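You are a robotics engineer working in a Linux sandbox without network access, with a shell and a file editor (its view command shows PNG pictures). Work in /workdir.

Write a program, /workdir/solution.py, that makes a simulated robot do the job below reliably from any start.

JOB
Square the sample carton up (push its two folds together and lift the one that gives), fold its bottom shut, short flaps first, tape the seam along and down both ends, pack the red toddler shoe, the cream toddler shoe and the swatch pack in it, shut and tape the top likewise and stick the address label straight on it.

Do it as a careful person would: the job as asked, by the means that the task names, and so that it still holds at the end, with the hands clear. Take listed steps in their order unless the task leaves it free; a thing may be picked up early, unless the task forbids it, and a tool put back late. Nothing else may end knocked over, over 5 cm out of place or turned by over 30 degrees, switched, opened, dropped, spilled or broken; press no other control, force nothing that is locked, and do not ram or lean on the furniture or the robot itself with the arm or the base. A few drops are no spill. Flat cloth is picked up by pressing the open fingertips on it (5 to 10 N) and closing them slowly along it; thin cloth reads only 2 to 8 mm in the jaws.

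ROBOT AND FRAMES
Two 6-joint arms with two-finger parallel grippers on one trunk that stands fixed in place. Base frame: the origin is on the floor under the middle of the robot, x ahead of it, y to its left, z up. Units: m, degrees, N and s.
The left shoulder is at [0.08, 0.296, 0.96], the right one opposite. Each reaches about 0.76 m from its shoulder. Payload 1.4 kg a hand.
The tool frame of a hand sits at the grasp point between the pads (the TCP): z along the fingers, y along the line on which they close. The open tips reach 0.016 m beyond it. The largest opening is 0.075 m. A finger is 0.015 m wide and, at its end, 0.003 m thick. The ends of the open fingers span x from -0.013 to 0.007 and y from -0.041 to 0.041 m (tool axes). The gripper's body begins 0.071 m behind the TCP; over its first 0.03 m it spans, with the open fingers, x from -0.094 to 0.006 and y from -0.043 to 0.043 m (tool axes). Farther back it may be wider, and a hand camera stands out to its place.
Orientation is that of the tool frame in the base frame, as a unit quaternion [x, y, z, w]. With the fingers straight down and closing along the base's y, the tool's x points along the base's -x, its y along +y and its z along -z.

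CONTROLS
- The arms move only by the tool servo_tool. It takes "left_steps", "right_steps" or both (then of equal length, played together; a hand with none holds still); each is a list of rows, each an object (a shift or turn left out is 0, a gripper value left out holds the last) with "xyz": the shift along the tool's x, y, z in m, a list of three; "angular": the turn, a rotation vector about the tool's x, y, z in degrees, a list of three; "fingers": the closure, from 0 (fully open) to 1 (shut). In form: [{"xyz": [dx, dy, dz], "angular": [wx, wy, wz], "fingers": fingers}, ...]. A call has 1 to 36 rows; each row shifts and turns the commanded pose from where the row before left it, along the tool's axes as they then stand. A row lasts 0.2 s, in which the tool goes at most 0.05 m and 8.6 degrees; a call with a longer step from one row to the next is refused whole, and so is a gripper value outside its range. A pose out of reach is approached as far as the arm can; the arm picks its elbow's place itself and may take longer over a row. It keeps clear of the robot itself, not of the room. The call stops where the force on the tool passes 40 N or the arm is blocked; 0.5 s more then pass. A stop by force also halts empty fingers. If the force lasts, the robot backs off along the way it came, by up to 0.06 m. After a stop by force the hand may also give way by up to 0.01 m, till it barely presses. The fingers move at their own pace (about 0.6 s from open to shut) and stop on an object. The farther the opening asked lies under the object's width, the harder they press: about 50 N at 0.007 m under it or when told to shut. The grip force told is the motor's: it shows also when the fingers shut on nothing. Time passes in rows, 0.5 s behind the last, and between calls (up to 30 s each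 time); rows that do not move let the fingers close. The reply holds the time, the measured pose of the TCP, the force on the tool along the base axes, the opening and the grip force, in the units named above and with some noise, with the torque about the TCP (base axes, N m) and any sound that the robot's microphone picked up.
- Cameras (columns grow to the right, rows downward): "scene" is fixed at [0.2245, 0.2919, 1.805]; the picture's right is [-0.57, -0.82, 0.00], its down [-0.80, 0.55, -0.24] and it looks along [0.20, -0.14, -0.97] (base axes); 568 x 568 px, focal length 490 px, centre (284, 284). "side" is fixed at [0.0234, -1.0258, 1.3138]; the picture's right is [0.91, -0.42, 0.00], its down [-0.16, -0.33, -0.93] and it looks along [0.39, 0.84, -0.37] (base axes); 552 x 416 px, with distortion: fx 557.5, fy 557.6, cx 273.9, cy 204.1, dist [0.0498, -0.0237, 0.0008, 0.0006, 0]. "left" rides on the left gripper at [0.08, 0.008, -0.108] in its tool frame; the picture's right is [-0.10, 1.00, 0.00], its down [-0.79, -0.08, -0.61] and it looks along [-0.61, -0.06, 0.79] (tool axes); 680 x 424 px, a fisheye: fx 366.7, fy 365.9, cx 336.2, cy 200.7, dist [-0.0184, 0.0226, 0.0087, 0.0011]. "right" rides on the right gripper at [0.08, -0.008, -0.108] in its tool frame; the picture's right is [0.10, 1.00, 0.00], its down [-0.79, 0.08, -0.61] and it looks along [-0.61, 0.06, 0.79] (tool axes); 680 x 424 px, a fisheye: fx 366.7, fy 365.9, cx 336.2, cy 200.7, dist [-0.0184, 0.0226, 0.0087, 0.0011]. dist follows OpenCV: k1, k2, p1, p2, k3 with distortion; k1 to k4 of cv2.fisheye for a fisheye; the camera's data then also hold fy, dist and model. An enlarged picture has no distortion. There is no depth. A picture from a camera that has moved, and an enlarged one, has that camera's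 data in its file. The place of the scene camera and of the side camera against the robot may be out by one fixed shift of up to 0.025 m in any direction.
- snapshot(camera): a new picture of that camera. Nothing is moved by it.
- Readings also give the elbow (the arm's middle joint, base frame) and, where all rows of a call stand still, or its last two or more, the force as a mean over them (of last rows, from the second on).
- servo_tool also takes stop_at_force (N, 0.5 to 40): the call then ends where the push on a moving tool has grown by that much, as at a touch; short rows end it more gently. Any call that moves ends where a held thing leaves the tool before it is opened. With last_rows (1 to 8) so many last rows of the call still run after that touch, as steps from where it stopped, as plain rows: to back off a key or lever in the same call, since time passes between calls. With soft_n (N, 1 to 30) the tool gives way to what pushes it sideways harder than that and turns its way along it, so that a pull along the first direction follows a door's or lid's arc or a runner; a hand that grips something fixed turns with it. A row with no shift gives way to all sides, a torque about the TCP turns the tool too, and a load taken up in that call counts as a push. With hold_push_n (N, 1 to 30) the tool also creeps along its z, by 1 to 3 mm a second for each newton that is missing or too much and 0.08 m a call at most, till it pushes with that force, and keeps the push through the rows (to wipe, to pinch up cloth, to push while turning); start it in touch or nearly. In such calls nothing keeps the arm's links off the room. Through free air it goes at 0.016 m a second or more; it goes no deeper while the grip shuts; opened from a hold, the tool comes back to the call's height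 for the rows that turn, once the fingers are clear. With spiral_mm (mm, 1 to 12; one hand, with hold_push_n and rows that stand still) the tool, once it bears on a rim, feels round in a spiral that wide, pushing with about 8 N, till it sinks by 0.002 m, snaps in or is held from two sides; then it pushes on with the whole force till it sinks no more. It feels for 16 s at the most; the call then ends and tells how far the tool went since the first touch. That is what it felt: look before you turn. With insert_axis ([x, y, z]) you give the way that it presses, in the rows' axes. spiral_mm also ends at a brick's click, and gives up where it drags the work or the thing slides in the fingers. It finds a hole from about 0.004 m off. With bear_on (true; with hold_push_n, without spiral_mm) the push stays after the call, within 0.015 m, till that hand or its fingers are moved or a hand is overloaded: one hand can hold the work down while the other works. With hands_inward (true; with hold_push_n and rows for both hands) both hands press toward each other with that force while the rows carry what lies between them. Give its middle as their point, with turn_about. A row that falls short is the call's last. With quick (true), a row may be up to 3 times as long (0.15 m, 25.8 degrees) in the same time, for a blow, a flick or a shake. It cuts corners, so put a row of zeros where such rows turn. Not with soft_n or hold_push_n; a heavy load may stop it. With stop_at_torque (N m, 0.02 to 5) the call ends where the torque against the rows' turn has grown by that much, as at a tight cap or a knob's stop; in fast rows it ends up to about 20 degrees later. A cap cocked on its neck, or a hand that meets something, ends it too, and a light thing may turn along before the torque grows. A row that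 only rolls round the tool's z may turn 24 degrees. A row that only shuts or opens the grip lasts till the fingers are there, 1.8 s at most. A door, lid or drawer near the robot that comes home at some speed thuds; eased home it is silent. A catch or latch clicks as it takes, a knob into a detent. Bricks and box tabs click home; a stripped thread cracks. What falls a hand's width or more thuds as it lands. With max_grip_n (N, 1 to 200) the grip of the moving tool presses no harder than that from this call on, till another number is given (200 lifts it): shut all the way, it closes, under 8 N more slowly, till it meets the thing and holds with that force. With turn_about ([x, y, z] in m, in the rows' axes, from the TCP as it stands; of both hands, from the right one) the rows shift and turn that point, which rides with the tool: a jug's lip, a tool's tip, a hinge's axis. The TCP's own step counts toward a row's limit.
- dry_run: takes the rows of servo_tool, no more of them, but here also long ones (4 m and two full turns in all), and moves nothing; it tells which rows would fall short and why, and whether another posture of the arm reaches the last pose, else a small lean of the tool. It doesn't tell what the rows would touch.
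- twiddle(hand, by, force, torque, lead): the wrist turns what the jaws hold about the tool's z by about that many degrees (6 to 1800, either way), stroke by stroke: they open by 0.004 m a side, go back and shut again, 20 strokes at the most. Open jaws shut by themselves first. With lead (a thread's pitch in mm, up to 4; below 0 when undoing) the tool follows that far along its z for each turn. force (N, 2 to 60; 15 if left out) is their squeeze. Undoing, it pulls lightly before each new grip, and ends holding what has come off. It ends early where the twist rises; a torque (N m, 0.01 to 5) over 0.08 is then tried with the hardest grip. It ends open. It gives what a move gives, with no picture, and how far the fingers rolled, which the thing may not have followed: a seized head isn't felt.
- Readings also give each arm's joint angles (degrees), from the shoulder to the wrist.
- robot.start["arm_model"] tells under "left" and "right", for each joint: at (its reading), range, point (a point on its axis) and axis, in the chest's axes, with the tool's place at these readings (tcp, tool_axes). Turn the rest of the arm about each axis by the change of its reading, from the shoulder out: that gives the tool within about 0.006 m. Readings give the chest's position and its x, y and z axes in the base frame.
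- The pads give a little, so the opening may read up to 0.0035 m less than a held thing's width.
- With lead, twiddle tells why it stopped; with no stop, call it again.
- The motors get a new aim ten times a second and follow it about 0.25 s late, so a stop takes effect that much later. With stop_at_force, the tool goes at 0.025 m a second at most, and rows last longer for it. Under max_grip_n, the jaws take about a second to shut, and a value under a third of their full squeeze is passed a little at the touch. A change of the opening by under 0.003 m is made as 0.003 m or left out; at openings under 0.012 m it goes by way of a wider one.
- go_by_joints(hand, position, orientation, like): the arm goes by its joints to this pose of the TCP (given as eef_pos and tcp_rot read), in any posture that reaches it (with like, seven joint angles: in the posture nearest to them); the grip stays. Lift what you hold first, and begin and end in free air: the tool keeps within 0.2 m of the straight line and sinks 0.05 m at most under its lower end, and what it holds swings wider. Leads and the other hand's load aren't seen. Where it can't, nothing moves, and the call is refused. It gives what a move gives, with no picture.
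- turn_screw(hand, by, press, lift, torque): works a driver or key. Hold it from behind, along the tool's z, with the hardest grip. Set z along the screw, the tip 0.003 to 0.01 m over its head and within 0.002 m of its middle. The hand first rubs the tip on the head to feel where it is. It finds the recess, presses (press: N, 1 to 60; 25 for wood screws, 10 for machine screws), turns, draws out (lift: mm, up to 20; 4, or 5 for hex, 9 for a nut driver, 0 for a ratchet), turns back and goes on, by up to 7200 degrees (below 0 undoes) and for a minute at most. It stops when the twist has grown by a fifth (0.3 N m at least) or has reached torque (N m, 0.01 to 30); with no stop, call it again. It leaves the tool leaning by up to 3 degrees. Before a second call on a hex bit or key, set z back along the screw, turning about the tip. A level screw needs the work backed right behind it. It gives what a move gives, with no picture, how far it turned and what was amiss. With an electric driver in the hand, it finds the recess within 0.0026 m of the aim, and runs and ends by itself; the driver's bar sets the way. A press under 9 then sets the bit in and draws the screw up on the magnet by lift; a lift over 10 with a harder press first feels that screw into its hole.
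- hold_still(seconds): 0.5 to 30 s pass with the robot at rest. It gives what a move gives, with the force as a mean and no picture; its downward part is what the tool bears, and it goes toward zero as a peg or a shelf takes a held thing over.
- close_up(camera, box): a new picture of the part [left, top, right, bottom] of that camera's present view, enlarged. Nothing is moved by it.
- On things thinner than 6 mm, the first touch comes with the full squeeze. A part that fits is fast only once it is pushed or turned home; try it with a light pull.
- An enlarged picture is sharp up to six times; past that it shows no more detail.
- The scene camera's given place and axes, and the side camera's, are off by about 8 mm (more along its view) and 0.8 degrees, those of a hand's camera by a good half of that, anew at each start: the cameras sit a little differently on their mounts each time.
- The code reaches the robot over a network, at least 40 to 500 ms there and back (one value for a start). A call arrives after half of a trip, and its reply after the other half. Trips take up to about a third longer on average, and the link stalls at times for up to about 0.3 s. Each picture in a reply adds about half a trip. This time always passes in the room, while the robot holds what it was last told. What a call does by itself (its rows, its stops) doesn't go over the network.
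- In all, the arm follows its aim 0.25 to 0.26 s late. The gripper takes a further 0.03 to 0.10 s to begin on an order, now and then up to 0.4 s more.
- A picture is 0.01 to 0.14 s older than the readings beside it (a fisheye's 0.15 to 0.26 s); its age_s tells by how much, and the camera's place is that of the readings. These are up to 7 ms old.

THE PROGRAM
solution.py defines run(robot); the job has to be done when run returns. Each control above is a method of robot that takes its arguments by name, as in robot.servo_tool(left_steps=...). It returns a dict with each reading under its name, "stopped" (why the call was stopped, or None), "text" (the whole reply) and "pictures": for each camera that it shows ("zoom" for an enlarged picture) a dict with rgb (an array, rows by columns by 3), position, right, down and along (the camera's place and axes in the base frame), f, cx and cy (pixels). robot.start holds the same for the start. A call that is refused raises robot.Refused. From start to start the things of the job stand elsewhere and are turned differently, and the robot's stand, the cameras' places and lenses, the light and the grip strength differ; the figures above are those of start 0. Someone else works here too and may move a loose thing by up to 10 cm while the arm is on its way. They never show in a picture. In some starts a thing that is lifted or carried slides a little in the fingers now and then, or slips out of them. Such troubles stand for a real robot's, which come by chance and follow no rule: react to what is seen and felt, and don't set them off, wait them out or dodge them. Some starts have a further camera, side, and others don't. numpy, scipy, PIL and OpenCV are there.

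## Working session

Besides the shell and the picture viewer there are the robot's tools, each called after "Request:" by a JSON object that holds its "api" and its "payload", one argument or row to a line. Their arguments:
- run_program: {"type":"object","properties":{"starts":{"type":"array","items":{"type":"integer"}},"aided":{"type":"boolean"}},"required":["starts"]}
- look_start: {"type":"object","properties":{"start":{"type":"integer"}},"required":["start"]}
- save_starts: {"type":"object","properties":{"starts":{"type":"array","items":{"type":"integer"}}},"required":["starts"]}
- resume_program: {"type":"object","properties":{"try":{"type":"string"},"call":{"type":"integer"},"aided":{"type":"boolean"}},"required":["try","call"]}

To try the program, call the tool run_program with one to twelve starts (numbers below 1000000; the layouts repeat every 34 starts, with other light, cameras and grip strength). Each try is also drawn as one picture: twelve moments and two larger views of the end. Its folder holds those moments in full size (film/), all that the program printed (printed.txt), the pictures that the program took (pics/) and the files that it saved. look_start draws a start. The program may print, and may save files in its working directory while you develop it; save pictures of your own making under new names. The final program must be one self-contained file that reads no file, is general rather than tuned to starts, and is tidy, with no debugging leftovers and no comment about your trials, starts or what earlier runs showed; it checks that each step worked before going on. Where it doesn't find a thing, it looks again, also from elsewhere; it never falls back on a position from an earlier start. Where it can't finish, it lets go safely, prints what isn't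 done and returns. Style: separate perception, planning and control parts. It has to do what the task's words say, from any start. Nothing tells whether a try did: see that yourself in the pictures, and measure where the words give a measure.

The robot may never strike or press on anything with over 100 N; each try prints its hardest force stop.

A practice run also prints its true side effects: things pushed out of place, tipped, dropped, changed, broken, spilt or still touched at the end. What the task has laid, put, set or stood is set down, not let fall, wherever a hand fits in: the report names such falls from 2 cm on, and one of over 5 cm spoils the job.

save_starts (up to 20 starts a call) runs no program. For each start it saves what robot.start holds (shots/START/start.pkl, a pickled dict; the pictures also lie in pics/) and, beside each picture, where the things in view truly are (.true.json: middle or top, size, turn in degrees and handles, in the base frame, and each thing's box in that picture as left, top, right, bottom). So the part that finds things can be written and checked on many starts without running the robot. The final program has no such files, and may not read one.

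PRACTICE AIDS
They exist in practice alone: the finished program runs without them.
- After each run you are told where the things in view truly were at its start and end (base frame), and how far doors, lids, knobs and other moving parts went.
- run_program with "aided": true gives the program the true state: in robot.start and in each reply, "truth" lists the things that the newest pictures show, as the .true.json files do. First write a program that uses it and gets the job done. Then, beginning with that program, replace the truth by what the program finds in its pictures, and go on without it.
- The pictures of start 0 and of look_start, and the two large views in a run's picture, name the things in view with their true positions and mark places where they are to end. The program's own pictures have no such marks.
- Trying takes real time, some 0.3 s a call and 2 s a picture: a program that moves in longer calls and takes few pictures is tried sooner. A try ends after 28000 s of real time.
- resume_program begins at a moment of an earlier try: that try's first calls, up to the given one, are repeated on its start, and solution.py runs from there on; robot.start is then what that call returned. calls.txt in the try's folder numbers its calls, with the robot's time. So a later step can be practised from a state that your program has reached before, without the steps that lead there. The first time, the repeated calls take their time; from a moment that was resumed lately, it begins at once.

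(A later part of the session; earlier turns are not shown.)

```bash
cd /workdir && cat src/c_planning.py | head -420
```

```text
# ======================================================================================================
# PLANNING
# ======================================================================================================

# --- Room for the arms ---

FINGER_BALLS = np.array([(x, side * y, z, radius) for x, y, z, radius in (
    (-0.003, 0, 0.008, 0.005), (0, 0.002, -0.02, 0.006), (-0.035, 0.003, -0.02, 0.006),
    (-0.002, 0.008, -0.055, 0.01), (-0.065, 0.008, -0.055, 0.01)) for side in (1, -1)])
HAND_BALLS = np.array([(x, y, -0.087, 0.016) for x in (-0.08, -0.044, -0.008) for y in (-0.029, 0.029)]
                      + [(-0.044, 0, -0.13, 0.033), (-0.044, 0, -0.17, 0.04), (0.04, 0, -0.122, 0.012), (0.092, 0, -0.124, 0.024)])
NO_BALLS = np.zeros((0, 4))
TRUNK = Box(np.array([-0.03, 0, 0.8]), EYE, (0.15, 0.42, 0.1))
UNSEEN_THINGS = Box(np.array([0.55, 0, TABLE]), EYE, (0.35, 0.7, 0.08))
WORK_DEPTH = 0.42
JOINT_MARGIN, CLEARANCE = 7, 0.014
FINGERS_DOWN = np.array([[0, -1, 0], [-1, 0, 0], [0, 0, -1.0]])


def arm_balls(hand, joints, opening, load=NO_BALLS):
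    """Balls (x, y, z, radius) round an arm, from its fingertips to its shoulder, and round what it holds."""
    tcp, axes, elbow, forearm_end = forward(hand, joints)
    local = np.vstack([FINGER_BALLS, HAND_BALLS, load])
    spread = np.r_[np.resize((0.5, -0.5), len(FINGER_BALLS)), np.zeros(len(local) - len(FINGER_BALLS))][:, None] * LEFTWARD
    tool = tcp[..., None, :] + (local[:, :3] + np.asarray(opening)[..., None, None] * spread) @ np.swapaxes(axes, -1, -2)
    links = [elbow + (forearm_end - elbow) * share for share in (1, 0.8, 0.6, 0.4, 0.2, 0)]
    links += [elbow + (arm_base(hand) - elbow) * share for share in (0.25, 0.5, 0.75, 1)]
    centres = np.concatenate([tool, np.stack(links, -2)], -2)
    return np.concatenate([centres, np.broadcast_to(np.r_[local[:, 3], [0.042] * len(links)], centres.shape[:-1])[..., None]], -1)


def gap_to_boxes(balls, boxes):
    return np.min([(box.distance(balls[..., :3]) - balls[..., 3]).min(-1) for box in boxes] + [np.ones(balls.shape[:-2])], axis=0)


def gap_between(first, second):
    apart = np.linalg.norm(first[..., :, None, :3] - second[..., None, :, :3], axis=-1)
    return (apart - first[..., :, None, 3] - second[..., None, :, 3]).min((-1, -2), initial=1)


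def gap_to_robot_and_table(balls):
    outer = balls[..., len(FINGER_BALLS):-9, :]
    return np.min([(outer[..., 2] - outer[..., 3]).min(-1) - TABLE, gap_to_boxes(outer, [TRUNK]) - 0.01,
                   gap_between(balls[..., :-9, :], balls[..., -4:, :]) - 0.015], axis=0)


@dataclass
class Bench:
    """What stands on the table, and the table's front edge as (slope, offset)."""
    edge: tuple
    things: dict

    def boxes(self, *but):
        slope, offset = self.edge
        back = Placed(np.array([offset, 0, TABLE]), -heading_of((1, slope))).block((WORK_DEPTH, 1), (-0.3, 0.1), 0, 0.15)
        return [back] + [box for name, thing in self.things.items() if name not in but for box in thing.boxes()]

    def room_for(self, carton):
        """How far the carton keeps from the other things, and its footing from the table's edge."""
        flat = isinstance(carton, FlatCarton)
        length, width = (carton.HALF, HEIGHT / 2) if flat else (LENGTH / 2, HEIGHT / 2 if carton.lying else WIDTH / 2)
        footing = carton.block((-length, length), (-width, width), 0, 0).corners()
        width += FLAP * (flat or carton.lying)
        outline = edge_points([carton.block((-length, length), (-width, width), 0.02, 0.02)])
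        beyond = footing[:, 0] - np.polyval(self.edge, footing[:, 1])
        return [beyond.min(), min(box.distance(outline).min() for box in self.boxes()) + (0.006 if flat else -0.01)]


@dataclass
class Stroke:
    """The phases of a piece of work, each with the hands' paths.

    All of a hand but its first `bare` balls keeps off the boxes of the `work`, with a margin that is smaller by `snug`.
    """
    phases: dict
    work: list = ()
    bare: int = len(FINGER_BALLS)
    snug: float = 0.0
    load: np.ndarray = field(default_factory=NO_BALLS.copy)
    gaps: list = ()
    result: object = None
    place: object = None
    strain: float = 0.0
    cost: float = 0.0

    @property
    def sound(self):
        return self.strain < 0.8

    def tracks(self):
        """Each hand's aims through all phases, in step."""
        tracks = {hand: [] for paths in self.phases.values() for hand in paths}
        for paths in self.phases.values():
            count = max(len(path) for path in paths.values())
            for hand, track in tracks.items():
                path = paths.get(hand) or track[-1:] or next(later[hand][:1] for later in self.phases.values() if hand in later)
                track += path + path[-1:] * (count - len(path))
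        return tracks

    def strains(self, boxes):
        """For each aim and each limit: 0 while the margin is kept, 1 at the limit."""
        slacks, gaps, arms = [], [self.gaps], []
        for hand, track in self.tracks().items():
            joints, slack = inverse(hand, np.array([aim.tcp for aim in track]), np.array([aim.axes for aim in track]))
            balls = arm_balls(hand, joints, [aim.opening for aim in track], self.load if hand == 'left' else NO_BALLS)
            own = np.concatenate([balls[:, :len(FINGER_BALLS) + len(HAND_BALLS)], balls[:, -10:]], axis=1)
            slacks.append(slack)
            gaps += [gap_to_boxes(own, boxes), gap_to_boxes(own[:, self.bare:], self.work) + self.snug, gap_to_robot_and_table(own)]
            arms.append(balls)
        if len(arms) == 2:
            gaps.append(gap_between(*arms) - 0.004)
        return np.concatenate([1 - np.concatenate(slacks) / JOINT_MARGIN, 1 - np.concatenate(gaps) / CLEARANCE]).clip(0)


def tune(build, place, bench, movable=False, but=(), **ranges):
    """The stroke build(place, **values) that best keeps its margins.

    Each range is (low, liked, high) or (low, liked, high, weight). With `movable`, the place is sought too.
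    """
    if movable:
        ranges.update(dx=(-0.15, 0, 0.15), dy=(-0.15, 0, 0.15), turned=(-50, 0, 50))
    low, liked, high, weight = np.array([(*span, 1)[:4] for span in ranges.values()], float).T
    boxes = bench.boxes(*but)

    def stroke_for(x):
        values = dict(zip(ranges, low + x * (high - low)))
        spot = place.moved(values.pop('dx'), values.pop('dy'), values.pop('turned')) if movable else place
        stroke = build(spot, **values)
        return replace(stroke, place=spot, gaps=[*stroke.gaps, *(bench.room_for(spot) if movable else ())])

    start = np.clip((liked - low) / (high - low), 0.005, 0.995)
    best = least_squares(lambda x: np.r_[stroke_for(x).strains(boxes), weight * (x - start)], start,
                         bounds=(0, 1), max_nfev=22, ftol=0.01, xtol=0.002)
    stroke = stroke_for(best.x)
    return replace(stroke, strain=stroke.strains(boxes).max(), cost=best.cost)


def cheapest(strokes):
    return min(strokes, key=lambda stroke: stroke.cost)


def best_place(plan, carton, bench):
    """Where the carton should stand for a plan, with the stroke that goes with it."""
    return cheapest(plan(carton.moved(0, 0, wrap(heading - carton.heading)), bench, movable=True)
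                    for heading in (np.clip(carton.heading, -100, -80), -115, -62))


def find_route(hand, start, goal, opening, load, boxes, other):
    """A way in joint angles that keeps off the boxes and the other arm's balls, and by how much it fails to."""
    shares = np.linspace(0, 1, 31)
    blend = np.array([np.interp(shares, (0, 1 / 3, 2 / 3, 1), row) for row in np.eye(4)]).T
    reach = np.array([1, 1, 0.8, 0.6, 0.5, 0.4])

    def gaps(joints):
        balls = arm_balls(hand, joints, opening, load)
        return np.min([gap_to_boxes(balls[..., :-4, :], boxes), gap_between(balls, other), gap_to_robot_and_table(balls),
                       balls[..., 0, 2] - TABLE, np.linalg.norm((balls[..., -10, :3] - arm_base(hand))[..., :2], axis=-1) - 0.08], axis=0)

    ends = gaps(np.array([start, goal])) - 0.002

    def rate(knots):
        ways = blend @ knots
        away = [np.linalg.norm((ways - end) * reach, axis=-1) for end in (start, goal)]
        found = gaps(ways)
        lack = (np.minimum(np.minimum(ends[0] + away[0] / 1500, ends[1] + away[1] / 1500), 0.025) - found).clip(0)
        length = np.linalg.norm(np.diff(knots, axis=1) * reach, axis=(1, 2))
        return lack.sum(-1) * 3000 + length, lack.max(-1), (min(0.004, *ends) - found.min(-1)).clip(0)

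    random = np.random.default_rng(0)
    tries = np.linspace(start, goal, 4)[None]
    for spread in (12, 25, 40, 12, 40, 25, 12, 40, 25, 12, 6, 6, 0):
        costs, lacks, fails = rate(tries)
        best = costs.argmin()
        if lacks[best] < 0.004 or not spread:
            return blend @ tries[best], fails[best]
        tries = np.repeat(tries[best][None], 30, axis=0)
        noise = spread * (random.normal(size=(29, 1, 6)) + random.normal(size=(29, 2, 6)) / 2) * random.uniform(size=(29, 1, 6))
        tries[1:, 1:3] = (tries[1:, 1:3] + noise).clip(JOINT_LOW + (30, 50, 5, 5, 5, 5), JOINT_HIGH - (60, 5, 5, 5, 5, 5))


def aim_of(hand, joints, like):
    tcp, axes, _, _ = forward(hand, joints)
    return replace(like, point=tcp + axes @ like.at, axes=axes)


def aside(hand, swing):
    """The hand drawn back beside its shoulder, swung outward by so much."""
    return aim_of(hand, np.array([-swing, -8, 100, 76, 90, -40]), Aim(ZERO, EYE))


def hand_axes(place, hand, pitch=0.0, lean=0.0, roll=0.0):
    """Fingers down at the work: pitched away from the robot, the hand leant to its own side, its camera rolled outward."""
    side = SIDE[hand]
    return place.axes @ turn(AHEAD, pitch) @ turn(LEFTWARD, -side * lean) @ yaw(-side * roll) @ FINGERS_DOWN


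def both(aim, *keys, hands=tuple(SIDE)):
    return {hand: [aim(hand, *key) for key in keys] for hand in hands}


def of_hand(hand, left, right):
    return left if hand == 'left' else right


# --- Looking with the hands ---

def line_of_sight(distance):
    return np.array([0.08, 0, -0.108]) + distance * np.array([-0.42, 0, 0.91])


def plan_peek(spot, bench, work):
    """The nearer hand's camera looks down on a spot of the table."""
    hand = 'left' if spot[1] > 0 else 'right'

    def build(place, distance, **angles):
        aim = Aim(place.centre, hand_axes(place, hand, **angles), FULL_OPENING, at=line_of_sight(distance))
        return Stroke({'come': {hand: [aim]}}, [UNSEEN_THINGS, *work], 0)

    return tune(build, Placed(at_height(spot, TABLE), -90), bench, distance=(0.28, 0.42, 0.48), pitch=(-20, 0, 40), lean=(-30, 0, 30))


def plan_sight(flat, bench, pitch, lean, roll):
    """Both hands' cameras look at the flat carton."""
    def build(place, distance, apart, nearer, **angles):
        def aim(hand):
            axes = hand_axes(place, hand, *(angles[f'{hand}_{name}'] for name in ('pitch', 'lean', 'roll')))
            return Aim(place.spot(-SIDE[hand] * apart, -nearer, TABLE), axes, FULL_OPENING, at=line_of_sight(distance))

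        return Stroke({'come': both(aim, ())}, [place.block((-0.5, 0.5), (-0.3, 0.3), 0, 0.08), place.block((0, 0), (-1, 1), 0, 1)], 0)

    angles = {f'{hand}_{name}': (angle - 25, angle, angle + 25, 2) for hand in SIDE
              for name, angle in (('pitch', pitch), ('lean', lean), ('roll', roll))}
    return tune(build, Placed(flat.centre, -90), bench, distance=(0.24, 0.32, 0.36), apart=(0, 0.04, 0.12), nearer=(-0.06, 0, 0.1), **angles)


# --- The flat carton ---

def plan_drag(flat, bench, goal):
    """Two fingertips press on the flat carton and slide it toward the goal."""
    def build(flat, share, line, apart, nearer, pitch, lean):
        def state(part):
            return flat.moved(*(goal.centre - flat.centre)[:2] * part * share, (goal.heading - flat.heading) * part * share)

        def aim(hand, part, height, force):
            grip = Placed(state(part).centre, line + state(part).heading - state(0.5).heading)
            axes = hand_axes(Placed(ZERO, -90), hand, pitch, lean)
            return Aim(grip.spot(-SIDE[hand] * apart, -nearer, TABLE + height), axes, push=-UP * force)

        phases = {'come': both(aim, (0, 0.1, 0), (0, 0.025, 0)),
                  'work': both(aim, (0, 0.008, 0), *[(part, 0.008, 3) for part in np.linspace(0, 1, 7)], (1, 0.008, 0)),
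                  'go': both(aim, (1, 0.1, 0))}
        return Stroke(phases, result=state(1))

    return tune(build, flat, bench, share=(0.3, 1, 1, 3), line=(-130, -90, -50), apart=(0.07, 0.11, 0.115),
                nearer=(-0.02, 0, 0.02), pitch=(-10, 10, 35), lean=(0, 15, 35))


def plan_square(flat, bench, movable=False):
    """The left tip stops the fold that stays down; the right one lifts the other and takes the tube past square."""
    face = np.array([0, 0.008, -0.016])

    def build(flat, pitch, lean, across, slide):
        along = flat.along

        def aim(hand, x, z, lean, push=ZERO, at=TIPS):
            axes = turn(flat.across, -SIDE[hand] * lean) @ hand_axes(flat, hand, pitch)
            return Aim(flat.spot(x - flat.HALF, across, TABLE + z), axes, push=push, at=at)

        def pair(*rows):
            return {'left': [left for left, _ in rows], 'right': [right for _, right in rows]}

        def beside(z, push=ZERO):
            return aim('left', -0.011, z, 0, push), aim('right', 0.425, z, 0, push)

        def squeeze(force, z, up):
            return aim('left', 0.005, 0, lean, along * force - UP * 2), aim('right', 0.418, z, 0, UP * up - along * force)

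        def rise(angle, force, inward=0, outward=lean, at=TIPS):
            c, s = cos_sin(angle)
            push = (along + UP * WIDTH * s / (LENGTH + WIDTH * c)) * force
            shift, climb = (slide * min(angle - 55, 35) / 35, 0.015) if at is face and angle >= 55 else (0, 0)
            x, z = (0.242, 0.007) if at is face else (0.246, -0.004)
            return (aim('left', 0.005 + shift + climb * c / s, climb, outward, push),
                    aim('right', x + shift + WIDTH * c, z + WIDTH * s, -inward, -push, at))

        def over(angle, inward, press, pull=1.1):
            c, s = cos_sin(angle + 2)
            push = (UP * c - along * s) * pull - (along * c + UP * s) * press
            return aim('right', 0.242 + slide + WIDTH * c, 0.007 + WIDTH * s, -inward, push, face)

        back = over(110, 15, 0, 0)
        away = aim('left', slide - 0.17, 0.16, 20)
        phases = {
            'come': pair(beside(0.13), beside(0.07), beside(0.045), beside(0.015)),
            'touch': pair(beside(0, -UP * 2)),
            'close': pair(squeeze(6, 0, -2)),
            'lift': pair(squeeze(10, 0, 0), squeeze(10, 0.02, 2)),
            'press': pair(*[squeeze(force, 0.02, 1) for force in (16, 20, 24, 28)]),
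            'raise': pair(rise(14, 22), rise(20, 17), rise(30, 12)),
            'open': pair(rise(42, 7), rise(55, 3), rise(70, 2), rise(80, 1.5), *[rise(angle, 0) for angle in (60, 40, 25, 15)]),
            'regrip': {'left': [aim('left', -0.001, 0, lean)],
                       'right': [rise(15, 0)[1].shifted(along * 0.015), rise(20, 0, at=face)[1].shifted(along * 0.016)]},
            'erect': pair(*[rise(*row, at=face) for row in ((22, 3), (35, 2.5), (48, 2), (55, 1.5, 5), (65, 1.5, 12),
                                                            (78, 1.5, 22, 28), (90, 1.5, 32, 35), (97, 1.5, 35, 38))]),
            'bear': {'right': [over(95, 35, 3)]},
            'yield': {'left': [aim('left', slide - 0.025, 0.04, 38), away]},
            'overbend': {'right': [over(110, 35, 2), over(125, 30, 1.5), over(140, 20, 1), over(150, 15, 0.5)]},
            'ease': {'right': [over(140, 15, 0), over(125, 15, 0), over(110, 15, 0)]},
            'go': {'right': [back.shifted(UP * 0.07 + along * 0.03)]}}
        landing = np.array([(*path[2].point, 0.012) for path in phases['come'].values()])[:, None]
        return Stroke(phases, bench.things['gun'].boxes(), bare=0, snug=0.014, gaps=gap_to_boxes(landing, bench.boxes()),
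                      result=Carton(flat.spot(LENGTH / 2 + slide - flat.HALF, 0, TABLE), flat.heading, lying=True))

    return tune(build, flat, bench, movable, ['gun'], pitch=(0, 10, 32, 2), lean=(21, 24, 27, 2), across=(-0.025, 0, 0.025),
                slide=(0.09, 0.12, 0.13))


# --- Moving the squared carton ---

def plan_tip(carton, bench, goal, movable=False):
    """Both hands squeeze the end walls and turn the carton's near side up; it comes down close to the goal."""
    def build(carton, first, short, left_lean, right_lean, goal_x, goal_y, goal_turn):
        after = replace(carton.tipped(), centre=goal.centre, heading=goal.heading).moved(goal_x, goal_y, goal_turn)
        start, end = carton.balance_point, after.balance_point
        low, high = start[2] - TABLE, end[2] - TABLE

        def aim(hand, angle, lift, gap, force, ease=0):
            c, s = cos_sin(angle)
            share = min(1, angle / (90 - short))
            frame = Placed(ZERO, carton.heading + (after.heading - carton.heading) * share)
            rest = cos_sin(max(angle, 90 - short))
            pin = start + (end + after.across * (low * rest[1] - high * rest[0] - low) - start) * share
            inward = frame.along * SIDE[hand]
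            axes = hand_axes(frame, hand, first - (90 - short) * share + ease, of_hand(hand, left_lean, right_lean))
            return Aim(at_height(pin, TABLE + low * c + high * s + lift) - inward * (LENGTH / 2 + 0.005 + gap), axes, push=inward * force)

        phases = {'come': both(aim, (0, 0.08, 0.045, 0, -15), (0, 0, 0.02, 0)),
                  'squeeze': both(aim, (0, 0, 0, 0), (0, 0, 0, 11)),
                  'work': both(aim, *[(angle, 0.025, 0, 11) for angle in np.linspace(0, 90 - short, 7)],
                               *[(90 - short * part, -0.004, 0, 11) for part in (1, 0.5, 0)]),
                  'ease': both(aim, (90, 0, 0, 0), (90, 0, 0.025, 0)),
                  'go': both(aim, (90, 0.04, 0.05, 0, 15))}
        return Stroke(phases, gaps=bench.room_for(after), result=after)

    return tune(build, carton, bench, movable, first=(45, 67, 85), short=(0, 2, 22, 1.5), left_lean=(15, 42, 52), right_lean=(15, 42, 52),
                goal_x=(-0.08, 0, 0.08, 2), goal_y=(-0.08, 0, 0.08, 2), goal_turn=(-30, 0, 30, 2))


def plan_shift(carton, bench, goal):
    """Both hands squeeze two opposite walls and take the carton toward the goal, as far round as they can."""
    def build(carton, quarters, most, share, **angles):
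        half = (WIDTH if quarters % 2 else LENGTH) / 2 + 0.006
        height = carton.middle[2] if carton.lying else carton.rim - 0.028
        lift = 0.012 if carton.lower == OPEN else 0.003

        def state(part):
            return carton.moved(*(goal.centre - carton.centre)[:2] * part, most * part * share)

        def aim(hand, part, up, gap, force):
            frame = Placed(state(part).centre, state(part).heading + 90 * quarters)
            lean = angles[hand + '_lean'] * (1 - part) + angles[hand + '_last_lean'] * part
            return Aim(frame.spot(-SIDE[hand] * (half + gap), 0, height + up), hand_axes(frame, hand, angles[hand + '_pitch'], lean),
                       push=frame.along * SIDE[hand] * force)

        phases = {'come': both(aim, (0, 0.04, 0.035, 0), (0, 0, 0.02, 0)),
                  'squeeze': both(aim, (0, 0, 0, 0), (0, 0, 0, 7)),
                  'work': both(aim, *[(part, lift, 0, 7) for part in np.linspace(0, 1, 9)], (1, -0.002, 0, 7)),
                  'ease': both(aim, (1, 0, 0, 0), (1, 0, 0.02, 0)),
                  'go': both(aim, (1, 0.04, 0.035, 0))}
        return Stroke(phases, result=state(1))

    least = 12 if carton.upper == SHUT else 24
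    angles = {f'{hand}_{name}': span for hand in SIDE for name, span in (
        ('pitch', (-35, 10, 55, 0.5)), ('lean', (least, 30, 55, 0.5)), ('last_lean', (least, 30, 55, 0.5)))}
    whole, strokes = goal.heading - carton.heading, []
    for quarters in range(0, 4, 2 if carton.lying else 1):
        line = wrap(carton.heading + 90 * quarters + 75) - 75
        if abs(line + 75) < (90 if carton.lying else 62):
            most = np.clip(line + whole, min(line, -135), max(line, -20)) - line
            stroke = tune(partial(build, quarters=quarters, most=most), carton, bench, share=(0, 1, 1, 3), **angles)
            strokes.append(replace(stroke, cost=stroke.cost + abs(goal.heading - stroke.result.heading) / 15))
    return cheapest(strokes)


# --- Flaps ---

OUTER_CORNER = np.array([0.005, 0, 0.016])
LONG_FLAP_FORCES = ((0, 0), (3, 3), (8, 5.5), (15, 8), (30, 8.5), (45, 8), (60, 7), (75, 6.5), (90, 7))


def on_flap(carton, outward, angle, radius, gap):
    """A point over an upper flap, given the way that its wall faces, and the direction that folds the flap."""
    short = abs(outward @ carton.along) > 0.5
    c, s = cos_sin(angle)
    crease = at_height(carton.centre + outward * (LENGTH if short else WIDTH) / 2, carton.rim - BOARD * short)
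    folding = -UP * s - outward * c
    return crease + (UP * c - outward * s) * radius - folding * gap, folding


def plan_short_flaps(carton, bench, bend, movable=False):
    """Each hand folds the short flap at its end by `bend` degrees; its two fingertips keep the tube square meanwhile."""
    def build(carton, left_pitch, right_pitch, lean, across, radius):
        def aim(hand, angle, force, gap=0.004, out=0):
            point, folding = on_flap(carton, -SIDE[hand] * carton.along, angle, radius + out, gap)
            leaning = np.interp(angle, (0, 90, 135, 160), (42, lean, 15, 8))
            axes = hand_axes(carton, hand, of_hand(hand, left_pitch, right_pitch), leaning, 90)
            return Aim(point + carton.across * across, axes, 0.055, folding * force, OUTER_CORNER)

        rest = 0.6 * bend
        phases = {'come': both(aim, (0, 0, 0.055, 0.005), (0, 0, 0.025)),
                  'work': both(aim, *[(angle, min(angle / 15, 3 + angle / 100)) for angle in np.linspace(0, bend, 9)]),
                  'ease': both(aim, (0.85 * bend, 3), (0.7 * bend, 1), (0.55 * bend, 0)),
                  'go': both(aim, (0.55 * bend, 0, 0.04, -0.015), (25, 0, 0.05, 0.025))}
        return Stroke(phases, replace(carton, upper=(170, 0)).boxes(), result=replace(carton, upper=(rest, 0)))

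    return tune(build, carton, bench, movable, left_pitch=(0, 2, 30), right_pitch=(0, 2, 30), lean=(22, 26, 36),
                across=(-0.02, 0, 0.025), radius=(0.045, 0.055, 0.06))
```

```bash
cd /workdir && cat src/c_planning.py | sed -n 420,640p; cat src/d_control.py
```

```text
def long_flap_aim(carton, hand, pitch, lean, along, angle, force, gap=0.006, radius=0.065):
    """The left hand works the near long flap and the right hand the far one."""
    point, folding = on_flap(carton, -SIDE[hand] * carton.across, angle, radius, gap)
    axes = hand_axes(carton, hand, pitch - angle / 12, lean, 90)
    return Aim(point - SIDE[hand] * carton.along * along, axes, push=folding * force)


def plan_long_flaps(carton, bench, movable=False):
    """Both long flaps are folded at once over short flaps that stay down by themselves."""
    def build(carton, left_pitch, right_pitch, left_lean, right_lean, along):
        def aim(hand, *key):
            return long_flap_aim(carton, hand, of_hand(hand, left_pitch, right_pitch), of_hand(hand, left_lean, right_lean), along, *key)

        phases = {'come': both(aim, (0, 0, 0.03, 0.1), (0, 0, 0.025, 0.062)),
                  'work': both(aim, *LONG_FLAP_FORCES),
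                  'ease': both(aim, (75, 2), (50, 0), (30, 0)),
                  'go': both(aim, (20, 0, 0.01, 0.085))}
        return Stroke(phases, result=replace(carton, upper=(90, 50)))

    return tune(build, carton, bench, movable, left_pitch=(10, 30, 40), right_pitch=(0, 12, 28, 2), left_lean=(30, 42, 50),
                right_lean=(25, 42, 50), along=(0, 0.01, 0.02, 2))


def plan_straddle(carton, bench, movable=False):
    """For short flaps that spring up: the open hands take the far flap between their fingers, so that the lower tips
    hold the short flaps down while the upper fingers fold it; then the right hand keeps it down and the left folds the near one."""
    def build(carton, pitch, lean, along, near_pitch):
        def astride(hand, angle, force, opening=FULL_OPENING, pitch=pitch, gap=0.0, back=0.0):
            axes = hand_axes(carton, hand, pitch, lean, 90)
            upper_tip = np.array([0, np.sign(axes[2, 1]) * opening / 2, 0.016])
            height = opening * cos_sin(pitch)[1] - 0.004 * (angle < 70)
            if angle < pitch:
                point, folding = on_flap(carton, carton.across, angle, FLAP, BOARD + gap)
                down = turn(carton.along, pitch) @ -UP
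                point = point + down * (carton.rim + height - point[2]) / down[2]
            else:
                point, folding = on_flap(carton, carton.across, angle, 0.064, BOARD)
            point = point - SIDE[hand] * carton.along * along - axes[:, 2] * back
            return Aim(point, axes, opening, folding * force - UP * 2 * (0 < angle < 70 and not back), upper_tip)

        def aim(hand, *key):
            return long_flap_aim(carton, hand, *of_hand(hand, (near_pitch, 42, 0), (22, lean, along)), *key)

        last = (60, 4, 0.054)
        phases = {'come': both(astride, (0, 0, FULL_OPENING, pitch, 0.022, 0.075), (0, 0, FULL_OPENING, pitch, 0.018, 0.045)),
                  'work': both(astride, (0, 0, FULL_OPENING, pitch, 0.012, 0.02), (1, 0, FULL_OPENING, pitch, 0.008),
                               (3, 1.5), (8, 3), (15, 4), (30, 4.5), (48, 4.5, 0.07), last),
                  'take over': {'right': [astride('right', 68, 7, 0.04)], 'left': [astride('left', 60, 0, 0.054, back=0.005)]},
                  'hold': {'right': [astride('right', 80, 8, 0.015, 30), aim('right', 90, 12)],
                           'left': [astride('left', 60, 0, 0.054, back=0.01).shifted(UP * 0.02 + carton.across * 0.01)]},
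                  'cross': {'left': [astride('left', 60, 0, 0.054, back=0.01).shifted(UP * 0.09, opening=0), aim('left', 0, 0, 0.03, 0.115),
                                     aim('left', 0, 0, 0.03, 0.062)]},
                  'fold': both(aim, *LONG_FLAP_FORCES, hands=['left']),
                  'ease': both(aim, (90, 6), (75, 2), (50, 0), (30, 0)),
                  'go': both(aim, (20, 0, 0.01, 0.085))}
        phases['fold']['right'] = [replace(aim('right', 90, 0), push=-UP * 13 - 0.6 * at_height(left.push, 0)) for left in phases['fold']['left']]
        return Stroke(phases, result=replace(carton, upper=(88, 48)))

    return tune(build, carton, bench, movable, pitch=(36, 41, 46), lean=(26, 34, 44), along=(0.055, 0.062, 0.072), near_pitch=(10, 28, 40))


# --- Taping ---

@dataclass(frozen=True)
class Hold:
    """Where the middle and the axes of a held thing lie in the tool's frame."""
    middle: np.ndarray
    axes: np.ndarray

    @staticmethod
    def at(point, tilt):
        """The hold of a tool that grips this point of the thing from above, its fingers tilted toward the thing's x."""
        tool = turn(LEFTWARD, -tilt) @ np.diag([-1.0, 1, -1])
        return Hold(-tool.T @ point, tool.T)

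    def balls(self, balls):
        balls = np.array(balls, float)
        return np.column_stack([self.middle + balls[:, :3] @ self.axes.T, balls[:, 3]])

    def aim(self, point, axes, of=ZERO, **more):
        """The aim that brings the thing's point `of` there and gives the thing these axes."""
        return Aim(point, axes @ self.axes.T, at=self.middle + self.axes @ of, **more)


GUN_GRIP = np.array([-0.056, Gun.HANDLE[1], -0.002])
GUN_BALLS = [(*Gun.ROLL, 0.06), (*Gun.ROLLER + (0, 0, 0.016), 0.014), (*Gun.ROLLER - (0, 0, 0.016), 0.014),
             (0.105, -0.025, 0, 0.032), (-0.14, Gun.HANDLE[1], 0, 0.02), (-0.1, Gun.HANDLE[1], 0, 0.02)]


def gun_aim(hold, point, axes, of=ZERO, borne=1.0, **more):
    return hold.aim(point, axes, of, weight=Gun.WEIGHT * borne, weight_at=hold.middle + hold.axes @ Gun.WEIGHT_AT, **more)


def gun_phases(gun, hold):
    def aim(up, borne=0.0, opening=0.055):
        return gun_aim(hold, gun.middle + UP * up, gun.axes, borne=borne, opening=opening)

    return {'reach': {'left': [aim(0.12), aim(0.05)]}, 'grasp': {'left': [aim(0)]}, 'lift': {'left': [aim(0.014, 1, 0), aim(0.12, 1, 0)]}}


def tape_phases(carton, hold, top_angle, leg_angle, lean, along):
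    """The right hand holds the flaps down; the roller runs from past the seam's middle to the left end and down the wall."""
    out = -carton.along

    def holder(up, opening, force, against=0):
        return Aim(carton.spot(along, 0, carton.top + up), hand_axes(carton, 'right', 0, lean, 90), opening, out * against - UP * force)

    def roller(run, up, angle, push=ZERO):
        c, s = cos_sin(angle)
        head, side = -UP * c - out * s, UP * s - out * c
        return gun_aim(hold, carton.spot(-run, 0, carton.top + up), np.column_stack([head, side, np.cross(head, side)]), Gun.ROLLER, push=push)

    radius = Gun.ROLLER_RADIUS
    wall = LENGTH / 2 + BOARD + radius
    return {'come': {'right': [holder(0.09, FULL_OPENING, 0), holder(0.055, FULL_OPENING, 0)]},
            'hold': {'right': [holder(0.03, FULL_OPENING, 0), holder(0.015, 0.064, 7), holder(0.002, 0.056, 15)]},
            'over': {'left': [roller(0.03, 0.07, top_angle + 4), roller(-0.02, 0.035, top_angle)]},
            'press': {'left': [roller(-0.02, radius, top_angle), roller(-0.02, radius, top_angle, -UP * 8)]},
            'seam': {'left': [roller(0.045, radius, top_angle, -UP * 8)]},
            'end': {'left': [roller(0.112, radius, top_angle, -UP * 8)]},
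            'round': {'left': [roller(0.112, radius + 0.002, top_angle), roller(wall + 0.012, radius + 0.002, leg_angle),
                               roller(wall + 0.012, -0.012, leg_angle), roller(wall, -0.012, leg_angle)]},
            'lean': {'left': [roller(wall, -0.012, leg_angle, -out * 8)], 'right': [holder(0.002, 0.056, 17, 5)]},
            'leg': {'left': [roller(wall, -depth, leg_angle, -out * 8) for depth in (0.026, 0.04, 0.054, 0.068)]},
            'ease': {'left': [roller(wall, -0.068, leg_angle)], 'right': [holder(0.002, 0.056, 15)]},
            'cut': {'left': [roller(wall + 0.02, -0.06, leg_angle), roller(0.26, -0.04, leg_angle + 6)]},
            'go': {'left': [roller(0.25, 0.03, leg_angle + 8)]},
            'release': {'right': [holder(0.002, 0.056, 0), holder(0.05, 0.056, 0)]}}


def plan_tape(carton, bench, movable=False):
    """Its result is the hold of the gun and the maker of the taping phases for any carton and hold."""
    def build(carton, tilt, **values):
        hold, maker = Hold.at(GUN_GRIP, tilt), partial(tape_phases, **values)
        phases = {**maker(carton, hold), **gun_phases(bench.things['gun'], hold)}
        return Stroke(phases, replace(carton, upper=SHUT).boxes(), load=hold.balls(GUN_BALLS), result=(hold, maker))

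    return tune(build, carton, bench, movable, ['gun'], tilt=(18, 21, 38, 2), top_angle=(42, 62, 76), leg_angle=(45, 62, 76),
                lean=(20, 38, 48), along=(0.07, 0.085, 0.1))


# --- Packing ---

def plan_pack(carton, bench, name, spot, movable=False):
    """Takes a thing by its sides and sets it down lengthwise in the carton, at spot = (along, across)."""
    def build(carton, thing, tilt, lean, grip, level):
        length, _, height = thing.SIZE
        hold = Hold.at(np.array([grip, 0, max(0.004, 0.021 - height / 2)]), tilt)
        middle = at_height(thing.centre, TABLE + height / 2 + 0.03 * abs(cos_sin(lean)[1]))
        taken = hold.aim(middle, thing.axes @ turn(AHEAD, lean), opening=FULL_OPENING)
        upward = unit(UP - taken.axes[:, 2])

        def inside(up, opening=0.0):
            along = np.interp(up, (0.008, 0.03, 0.125, 0.155), (spot[0], spot[0] - 0.004, spot[0] - 0.004, spot[0] - 0.035))
            across = spot[1] * np.interp(up, (0.06, 0.12), (1, 0.3))
            axes = carton.axes @ turn(LEFTWARD, np.interp(up, (0.125, 0.2), (0, -level)))
            return hold.aim(carton.spot(along, across, TABLE + 2 * BOARD + height / 2 + up), axes, opening=opening)

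        clear = 0.205 + length / 2 * cos_sin(level)[1]
        phases = {'reach': [taken.shifted(upward * 0.1), taken.shifted(upward * 0.06)],
                  'grasp': [taken.shifted(upward * 0.025), taken],
                  'lift': [taken.shifted(UP * 0.02, opening=0), taken.shifted(upward * 0.1, opening=0)],
                  'over': [inside(clear)],
                  'lower': [inside(up) for up in (0.155, 0.125, 0.095, 0.06, 0.03, 0.008)],
                  'set': [inside(0)],
                  'go': [inside(up, thing.GRIPPED + 0.014) for up in (0.005, 0.03, 0.06, 0.125, 0.155, 0.2)]}
        load = hold.balls([(x, 0, 0, height / 2 + 0.008) for x in np.linspace(-1, 1, 4) * (length / 2 - 0.015)])
        return Stroke({phase: {'left': path} for phase, path in phases.items()}, carton.boxes(), load=load, result=hold, snug=0.006)

    return cheapest(tune(partial(build, thing=bench.things[name].moved(0, 0, flip)), carton, bench, movable, [name], tilt=(5, 20, 45),
                         lean=(-35, 0, 35, 4), grip=(-0.024, 0, 0.02), level=(0, 0, 25)) for flip in (0, 180))


# --- The label ---

PINCH = np.array([-0.003, 0, 0.012])


def plan_label(carton, bench, movable=False):
    """The right hand pinches the label's free end and lays it along the near flap; the left one pins and presses it."""
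    label = bench.things['label']

    def build(carton, flip, skew, dip, last_dip, along, pitch, lean):
        laid = Label(carton.spot(along, -0.038, carton.top + 0.002), carton.heading)

        def pinch(label, dip, back, up, opening=0.0, force=0):
            c, s = cos_sin(dip)
            way = yaw(skew) @ -label.along
            point = label.spot(0.045, 0.026 * cos_sin(skew)[1], label.centre[2] + up) - way * back
            return Aim(point, tool_axes(way * c - UP * s, y=UP * flip), opening, -UP * force, PINCH)

        def press(along, up, force=0, opening=0.0):
            axes = hand_axes(carton, 'left', 0 if opening else pitch, lean, 90)
            return Aim(laid.spot(along, 0, laid.centre[2] + up), axes, opening, -UP * force, OUTER_CORNER)

        phases = {'reach': {'right': [pinch(label, dip, 0.028, 0.05, 0.03), pinch(label, dip, 0.03, 0, 0.03)]},
                  'grasp': {'right': [pinch(label, dip, 0, 0, 0.03)]},
                  'lift': {'right': [pinch(label, dip, 0, up).shifted(label.along * out)
                                     for up, out in ((0.015, 0.01), (0.04, 0.025), (0.11, 0.02))]},
                  'over': {'right': [pinch(laid, dip, 0, 0.09), pinch(laid, dip, 0, 0.045)]},
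                  'lay': {'right': [pinch(laid, last_dip, 0, 0.025), pinch(laid, last_dip, 0, 0.008)]},
                  'touch': {'right': [pinch(laid, last_dip, 0, 0.003, force=2)]},
                  'near': {'left': [press(-0.01, 0.06), press(-0.005, 0.025)]},
                  'pin': {'left': [press(-0.005, 0), press(-0.005, 0, 6)]},
                  'go': {'right': [pinch(laid, last_dip, back, up, 0.011) for back, up in ((0, 0.008), (0.035, 0.008), (0.09, 0.05))]},
                  'dab': {'left': [press(-0.005, 0), press(-0.005, 0.015)]
                          + [press(along, up, force, 0.04) for along in (-0.022, -0.045, 0, 0.022, 0.045)
                             for up, force in ((0.015, 0), (0, 0), (0, 8), (0, 8), (0, 0), (0.015, 0))]}}
        work = replace(carton, upper=SHUT).boxes() + label.boxes()[1:]
        return Stroke(phases, work, 6, result=laid)

    return cheapest(tune(partial(build, flip=flip), carton, bench, movable, ['label'], skew=skews, dip=(8, 15, 42, 2), last_dip=(20, 30, 42),
                         along=(-0.01, 0, 0.045), pitch=(0, 10, 30), lean=(15, 35, 45))
                    for flip, skews in ((1, (-90, 0, 40)), (1, (-100, -70, -30)), (-1, (-40, 60, 100))))

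# ======================================================================================================
# CONTROL
# ======================================================================================================

JOINT_FRICTION = np.array([0.33, 0.9, 0.85, 0.85, 0.8, 0.85])
JOINT_STIFFNESS = np.radians([80, 80, 80, 10, 10, 10.0])
ROWS_PER_CALL, ROW_SHIFT, ROW_TURN = 36, 0.049, 8.5


class Blocked(Trouble):
    """A move ended before its last row."""


class Arms:
    """Drives the soft arms: each command leads its aim by what joint friction, pushes and loads take away."""

    def __init__(self, robot):
        self.robot = robot
        self.reading = robot.start
        self.heard = ''
        self.error = {hand: (np.zeros(6), ZERO) for hand in SIDE}
        self.command, self.doubt, self.sense, self.aim = {}, {}, {}, {}
        for hand in SIDE:
            self.aim[hand] = Aim(ZERO, EYE, self.opening(hand))
            self._restart(hand)

    def read_pose(self, hand):
        return np.array(self.reading[hand + '_eef_pos']), Rotation.from_quat(self.reading[hand + '_tcp_rot']).as_matrix()

    def pose(self, hand):
        """Pose of the tool, with the measured error of the readings taken out."""
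        offsets, shift = self.error[hand]
        tcp, axes, _, _ = forward(hand, self.joints(hand) + offsets)
        return tcp + shift, axes

    def point(self, hand):
        """Where the aimed point of the tool has got to."""
        tcp, axes = self.pose(hand)
        return tcp + axes @ self.aim[hand].at

    def lag(self, hand):
        return self.aim[hand].point - self.point(hand)

    def joints(self, hand):
        return np.delete(self.reading[hand + '_joint angles'], 2)

    def true_joints(self, hand):
        """The joint angles with which a flawless arm would have the tool's pose."""
        return inverse(hand, *self.pose(hand))[0]

    def correct(self, error):
        """Takes up each arm's measured joint offsets and shift."""
        self.error = error
        for hand in SIDE:
            tcp, axes = self.pose(hand)
            self.aim[hand] = Aim(tcp, axes, self.aim[hand].opening, at=ZERO)

    def opening(self, hand):
        return self.reading[hand + '_grip_width']

    def wait(self, seconds):
        self.reading = self.robot.hold_still(seconds=seconds)

    def grip(self, hand, opening, force=200):
        self.aim[hand] = replace(self.aim[hand], opening=opening)
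        self.reading = self.robot.servo_tool(**{hand + '_steps': [{'fingers': 1 - opening / FULL_OPENING}]}, max_grip_n=force)

    def settle(self, *hands):
        """Takes out what free hands still lack of their aims."""
        for _ in range(2):
            late = [hand for hand in hands if np.linalg.norm(self.lag(hand)) > 0.0025]
            for hand in late:
                self.doubt[hand] += 3
            if late:
                self.move({hand: [self.aim[hand]] for hand in late})

    def where(self, hand):
        """The aim at which the hand would rest where it is."""
        return replace(self.aim[hand], point=self.point(hand), axes=self.pose(hand)[1], push=ZERO)

    def work(self, paths, step=0.012, swing=5):
        """Moves hands that are in touch with something."""
        self.move(paths, step, swing, free=False)

    def move(self, paths, step=0.03, swing=7, free=True):
        """Takes the hands through their lists of aims in step with each other."""
        fine = self._sample(paths, step, swing)
        leads = {hand: self._lead(hand, aims, free) for hand, aims in fine.items()}
        rows = self._rows(fine, leads)
        self.heard = ''
        for first in range(0, len(next(iter(rows.values()))), ROWS_PER_CALL):
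            self._send({hand: steps[first:first + ROWS_PER_CALL] for hand, steps in rows.items()})
        for hand, (commands, expected, sense) in leads.items():
            joints = commands[-1]
            self.aim[hand], self.sense[hand] = fine[hand][-1], sense
            self.doubt[hand] += 0.25
            if free:
                trust = self.doubt[hand] / (self.doubt[hand] + 1)
                self.doubt[hand] *= 1 - trust
                joints = joints + trust * np.clip(self.joints(hand) - expected, -2.5, 2.5)
            self.command[hand] = forward(hand, joints)[:2]

    def _restart(self, hand):
        """Takes up the place where the hand stands as its command."""
        self.command[hand], self.doubt[hand], self.sense[hand] = self.read_pose(hand), 9.0, np.zeros(6)
        self.aim[hand] = self.where(hand)

    def _sample(self, paths, step, swing):
        fine = {hand: [self.aim[hand]] for hand in paths}
        for index in range(max(len(path) for path in paths.values())):
            legs = {hand: (fine[hand][-1], path[min(index, len(path) - 1)]) for hand, path in paths.items()}
            count = max(max(np.linalg.norm(goal.tcp - start.tcp) / step, angle_between(start.axes, goal.axes) / swing,
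                            np.linalg.norm(goal.push - start.push) / 4, abs(goal.weight - start.weight) / 0.5, 1)
                        for start, goal in legs.values())
            count = math.ceil(count - 1e-3)
            for hand, (start, goal) in legs.items():
                fine[hand] += [start.toward(goal, (row + 1) / count) for row in range(count)]
        return fine

    def _lead(self, hand, aims, free):
        """Joint commands for the aims, where the joints should then end, and which way each last turned."""
        offsets, shift = self.error[hand]
        wanted = inverse(hand, np.array([aim.tcp - shift for aim in aims]), np.array([aim.axes for aim in aims]))[0] - offsets
        wanted = wanted.clip(JOINT_LOW + 1, JOINT_HIGH - 1)
        expected, sense, commands = self.joints(hand) if free else wanted[0], self.sense[hand], []
        for index, aim in enumerate(aims):
            change = wanted[max(index, 1)] - expected
            moving = np.abs(change) > (0.12 if free else 0.03)
            sense = np.where(moving, np.sign(change), sense)
            if index:
                expected = np.where(moving, wanted[index], expected)
            lift = UP * aim.weight
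            wrench = np.r_[aim.push + lift, np.cross(aim.axes @ aim.at, aim.push) + np.cross(aim.axes @ aim.weight_at, lift)]
            give = jacobian(hand, wanted[index]).T @ wrench / JOINT_STIFFNESS if wrench.any() else 0
            commands.append(np.clip(expected + JOINT_FRICTION * sense + give, JOINT_LOW + 0.3, JOINT_HIGH - 0.3))
        return np.array(commands), expected, sense

    def _rows(self, fine, leads):
        poses = {hand: list(zip(*forward(hand, lead[0])[:2])) for hand, lead in leads.items()}
        last = {hand: self.command[hand] for hand in fine}
        rows = {hand: [] for hand in fine}
        for index in range(len(next(iter(fine.values())))):
            legs = {hand: (*last[hand], *poses[hand][index]) for hand in fine}
            count = math.ceil(max(max(np.linalg.norm(p1 - p0) / ROW_SHIFT, angle_between(r0, r1) / ROW_TURN, 1)
                                  for p0, r0, p1, r1 in legs.values()))
            for (hand, (p0, r0, p1, r1)), part in itertools.product(legs.items(), range(1, count + 1)):
                tcp, axes = p0 + (p1 - p0) * part / count, slerp(r0, r1, part / count)
                back = last[hand][1].T
                rows[hand].append({'xyz': (back @ (tcp - last[hand][0])).tolist(), 'angular': rotvec(back @ axes).tolist(),
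                                   'fingers': float(np.clip(1 - fine[hand][index].opening / FULL_OPENING, 0, 1))})
                last[hand] = tcp, axes
        return {hand: steps + [{'xyz': [0, 0, 0]}] for hand, steps in rows.items()}

    def _send(self, rows):
        self.reading = self.robot.servo_tool(**{hand + '_steps': steps for hand, steps in rows.items()})
        text = self.reading['text']
        self.heard += ' '.join(line for line in text.splitlines() if 'heard' in line)
        reason = self.reading['stopped'] or next((line for line in text.splitlines() if 'out of reach' in line), None)
        if reason:
            for hand in SIDE if self.reading['stopped'] else rows:
                self._restart(hand)
            raise Blocked(reason)
```

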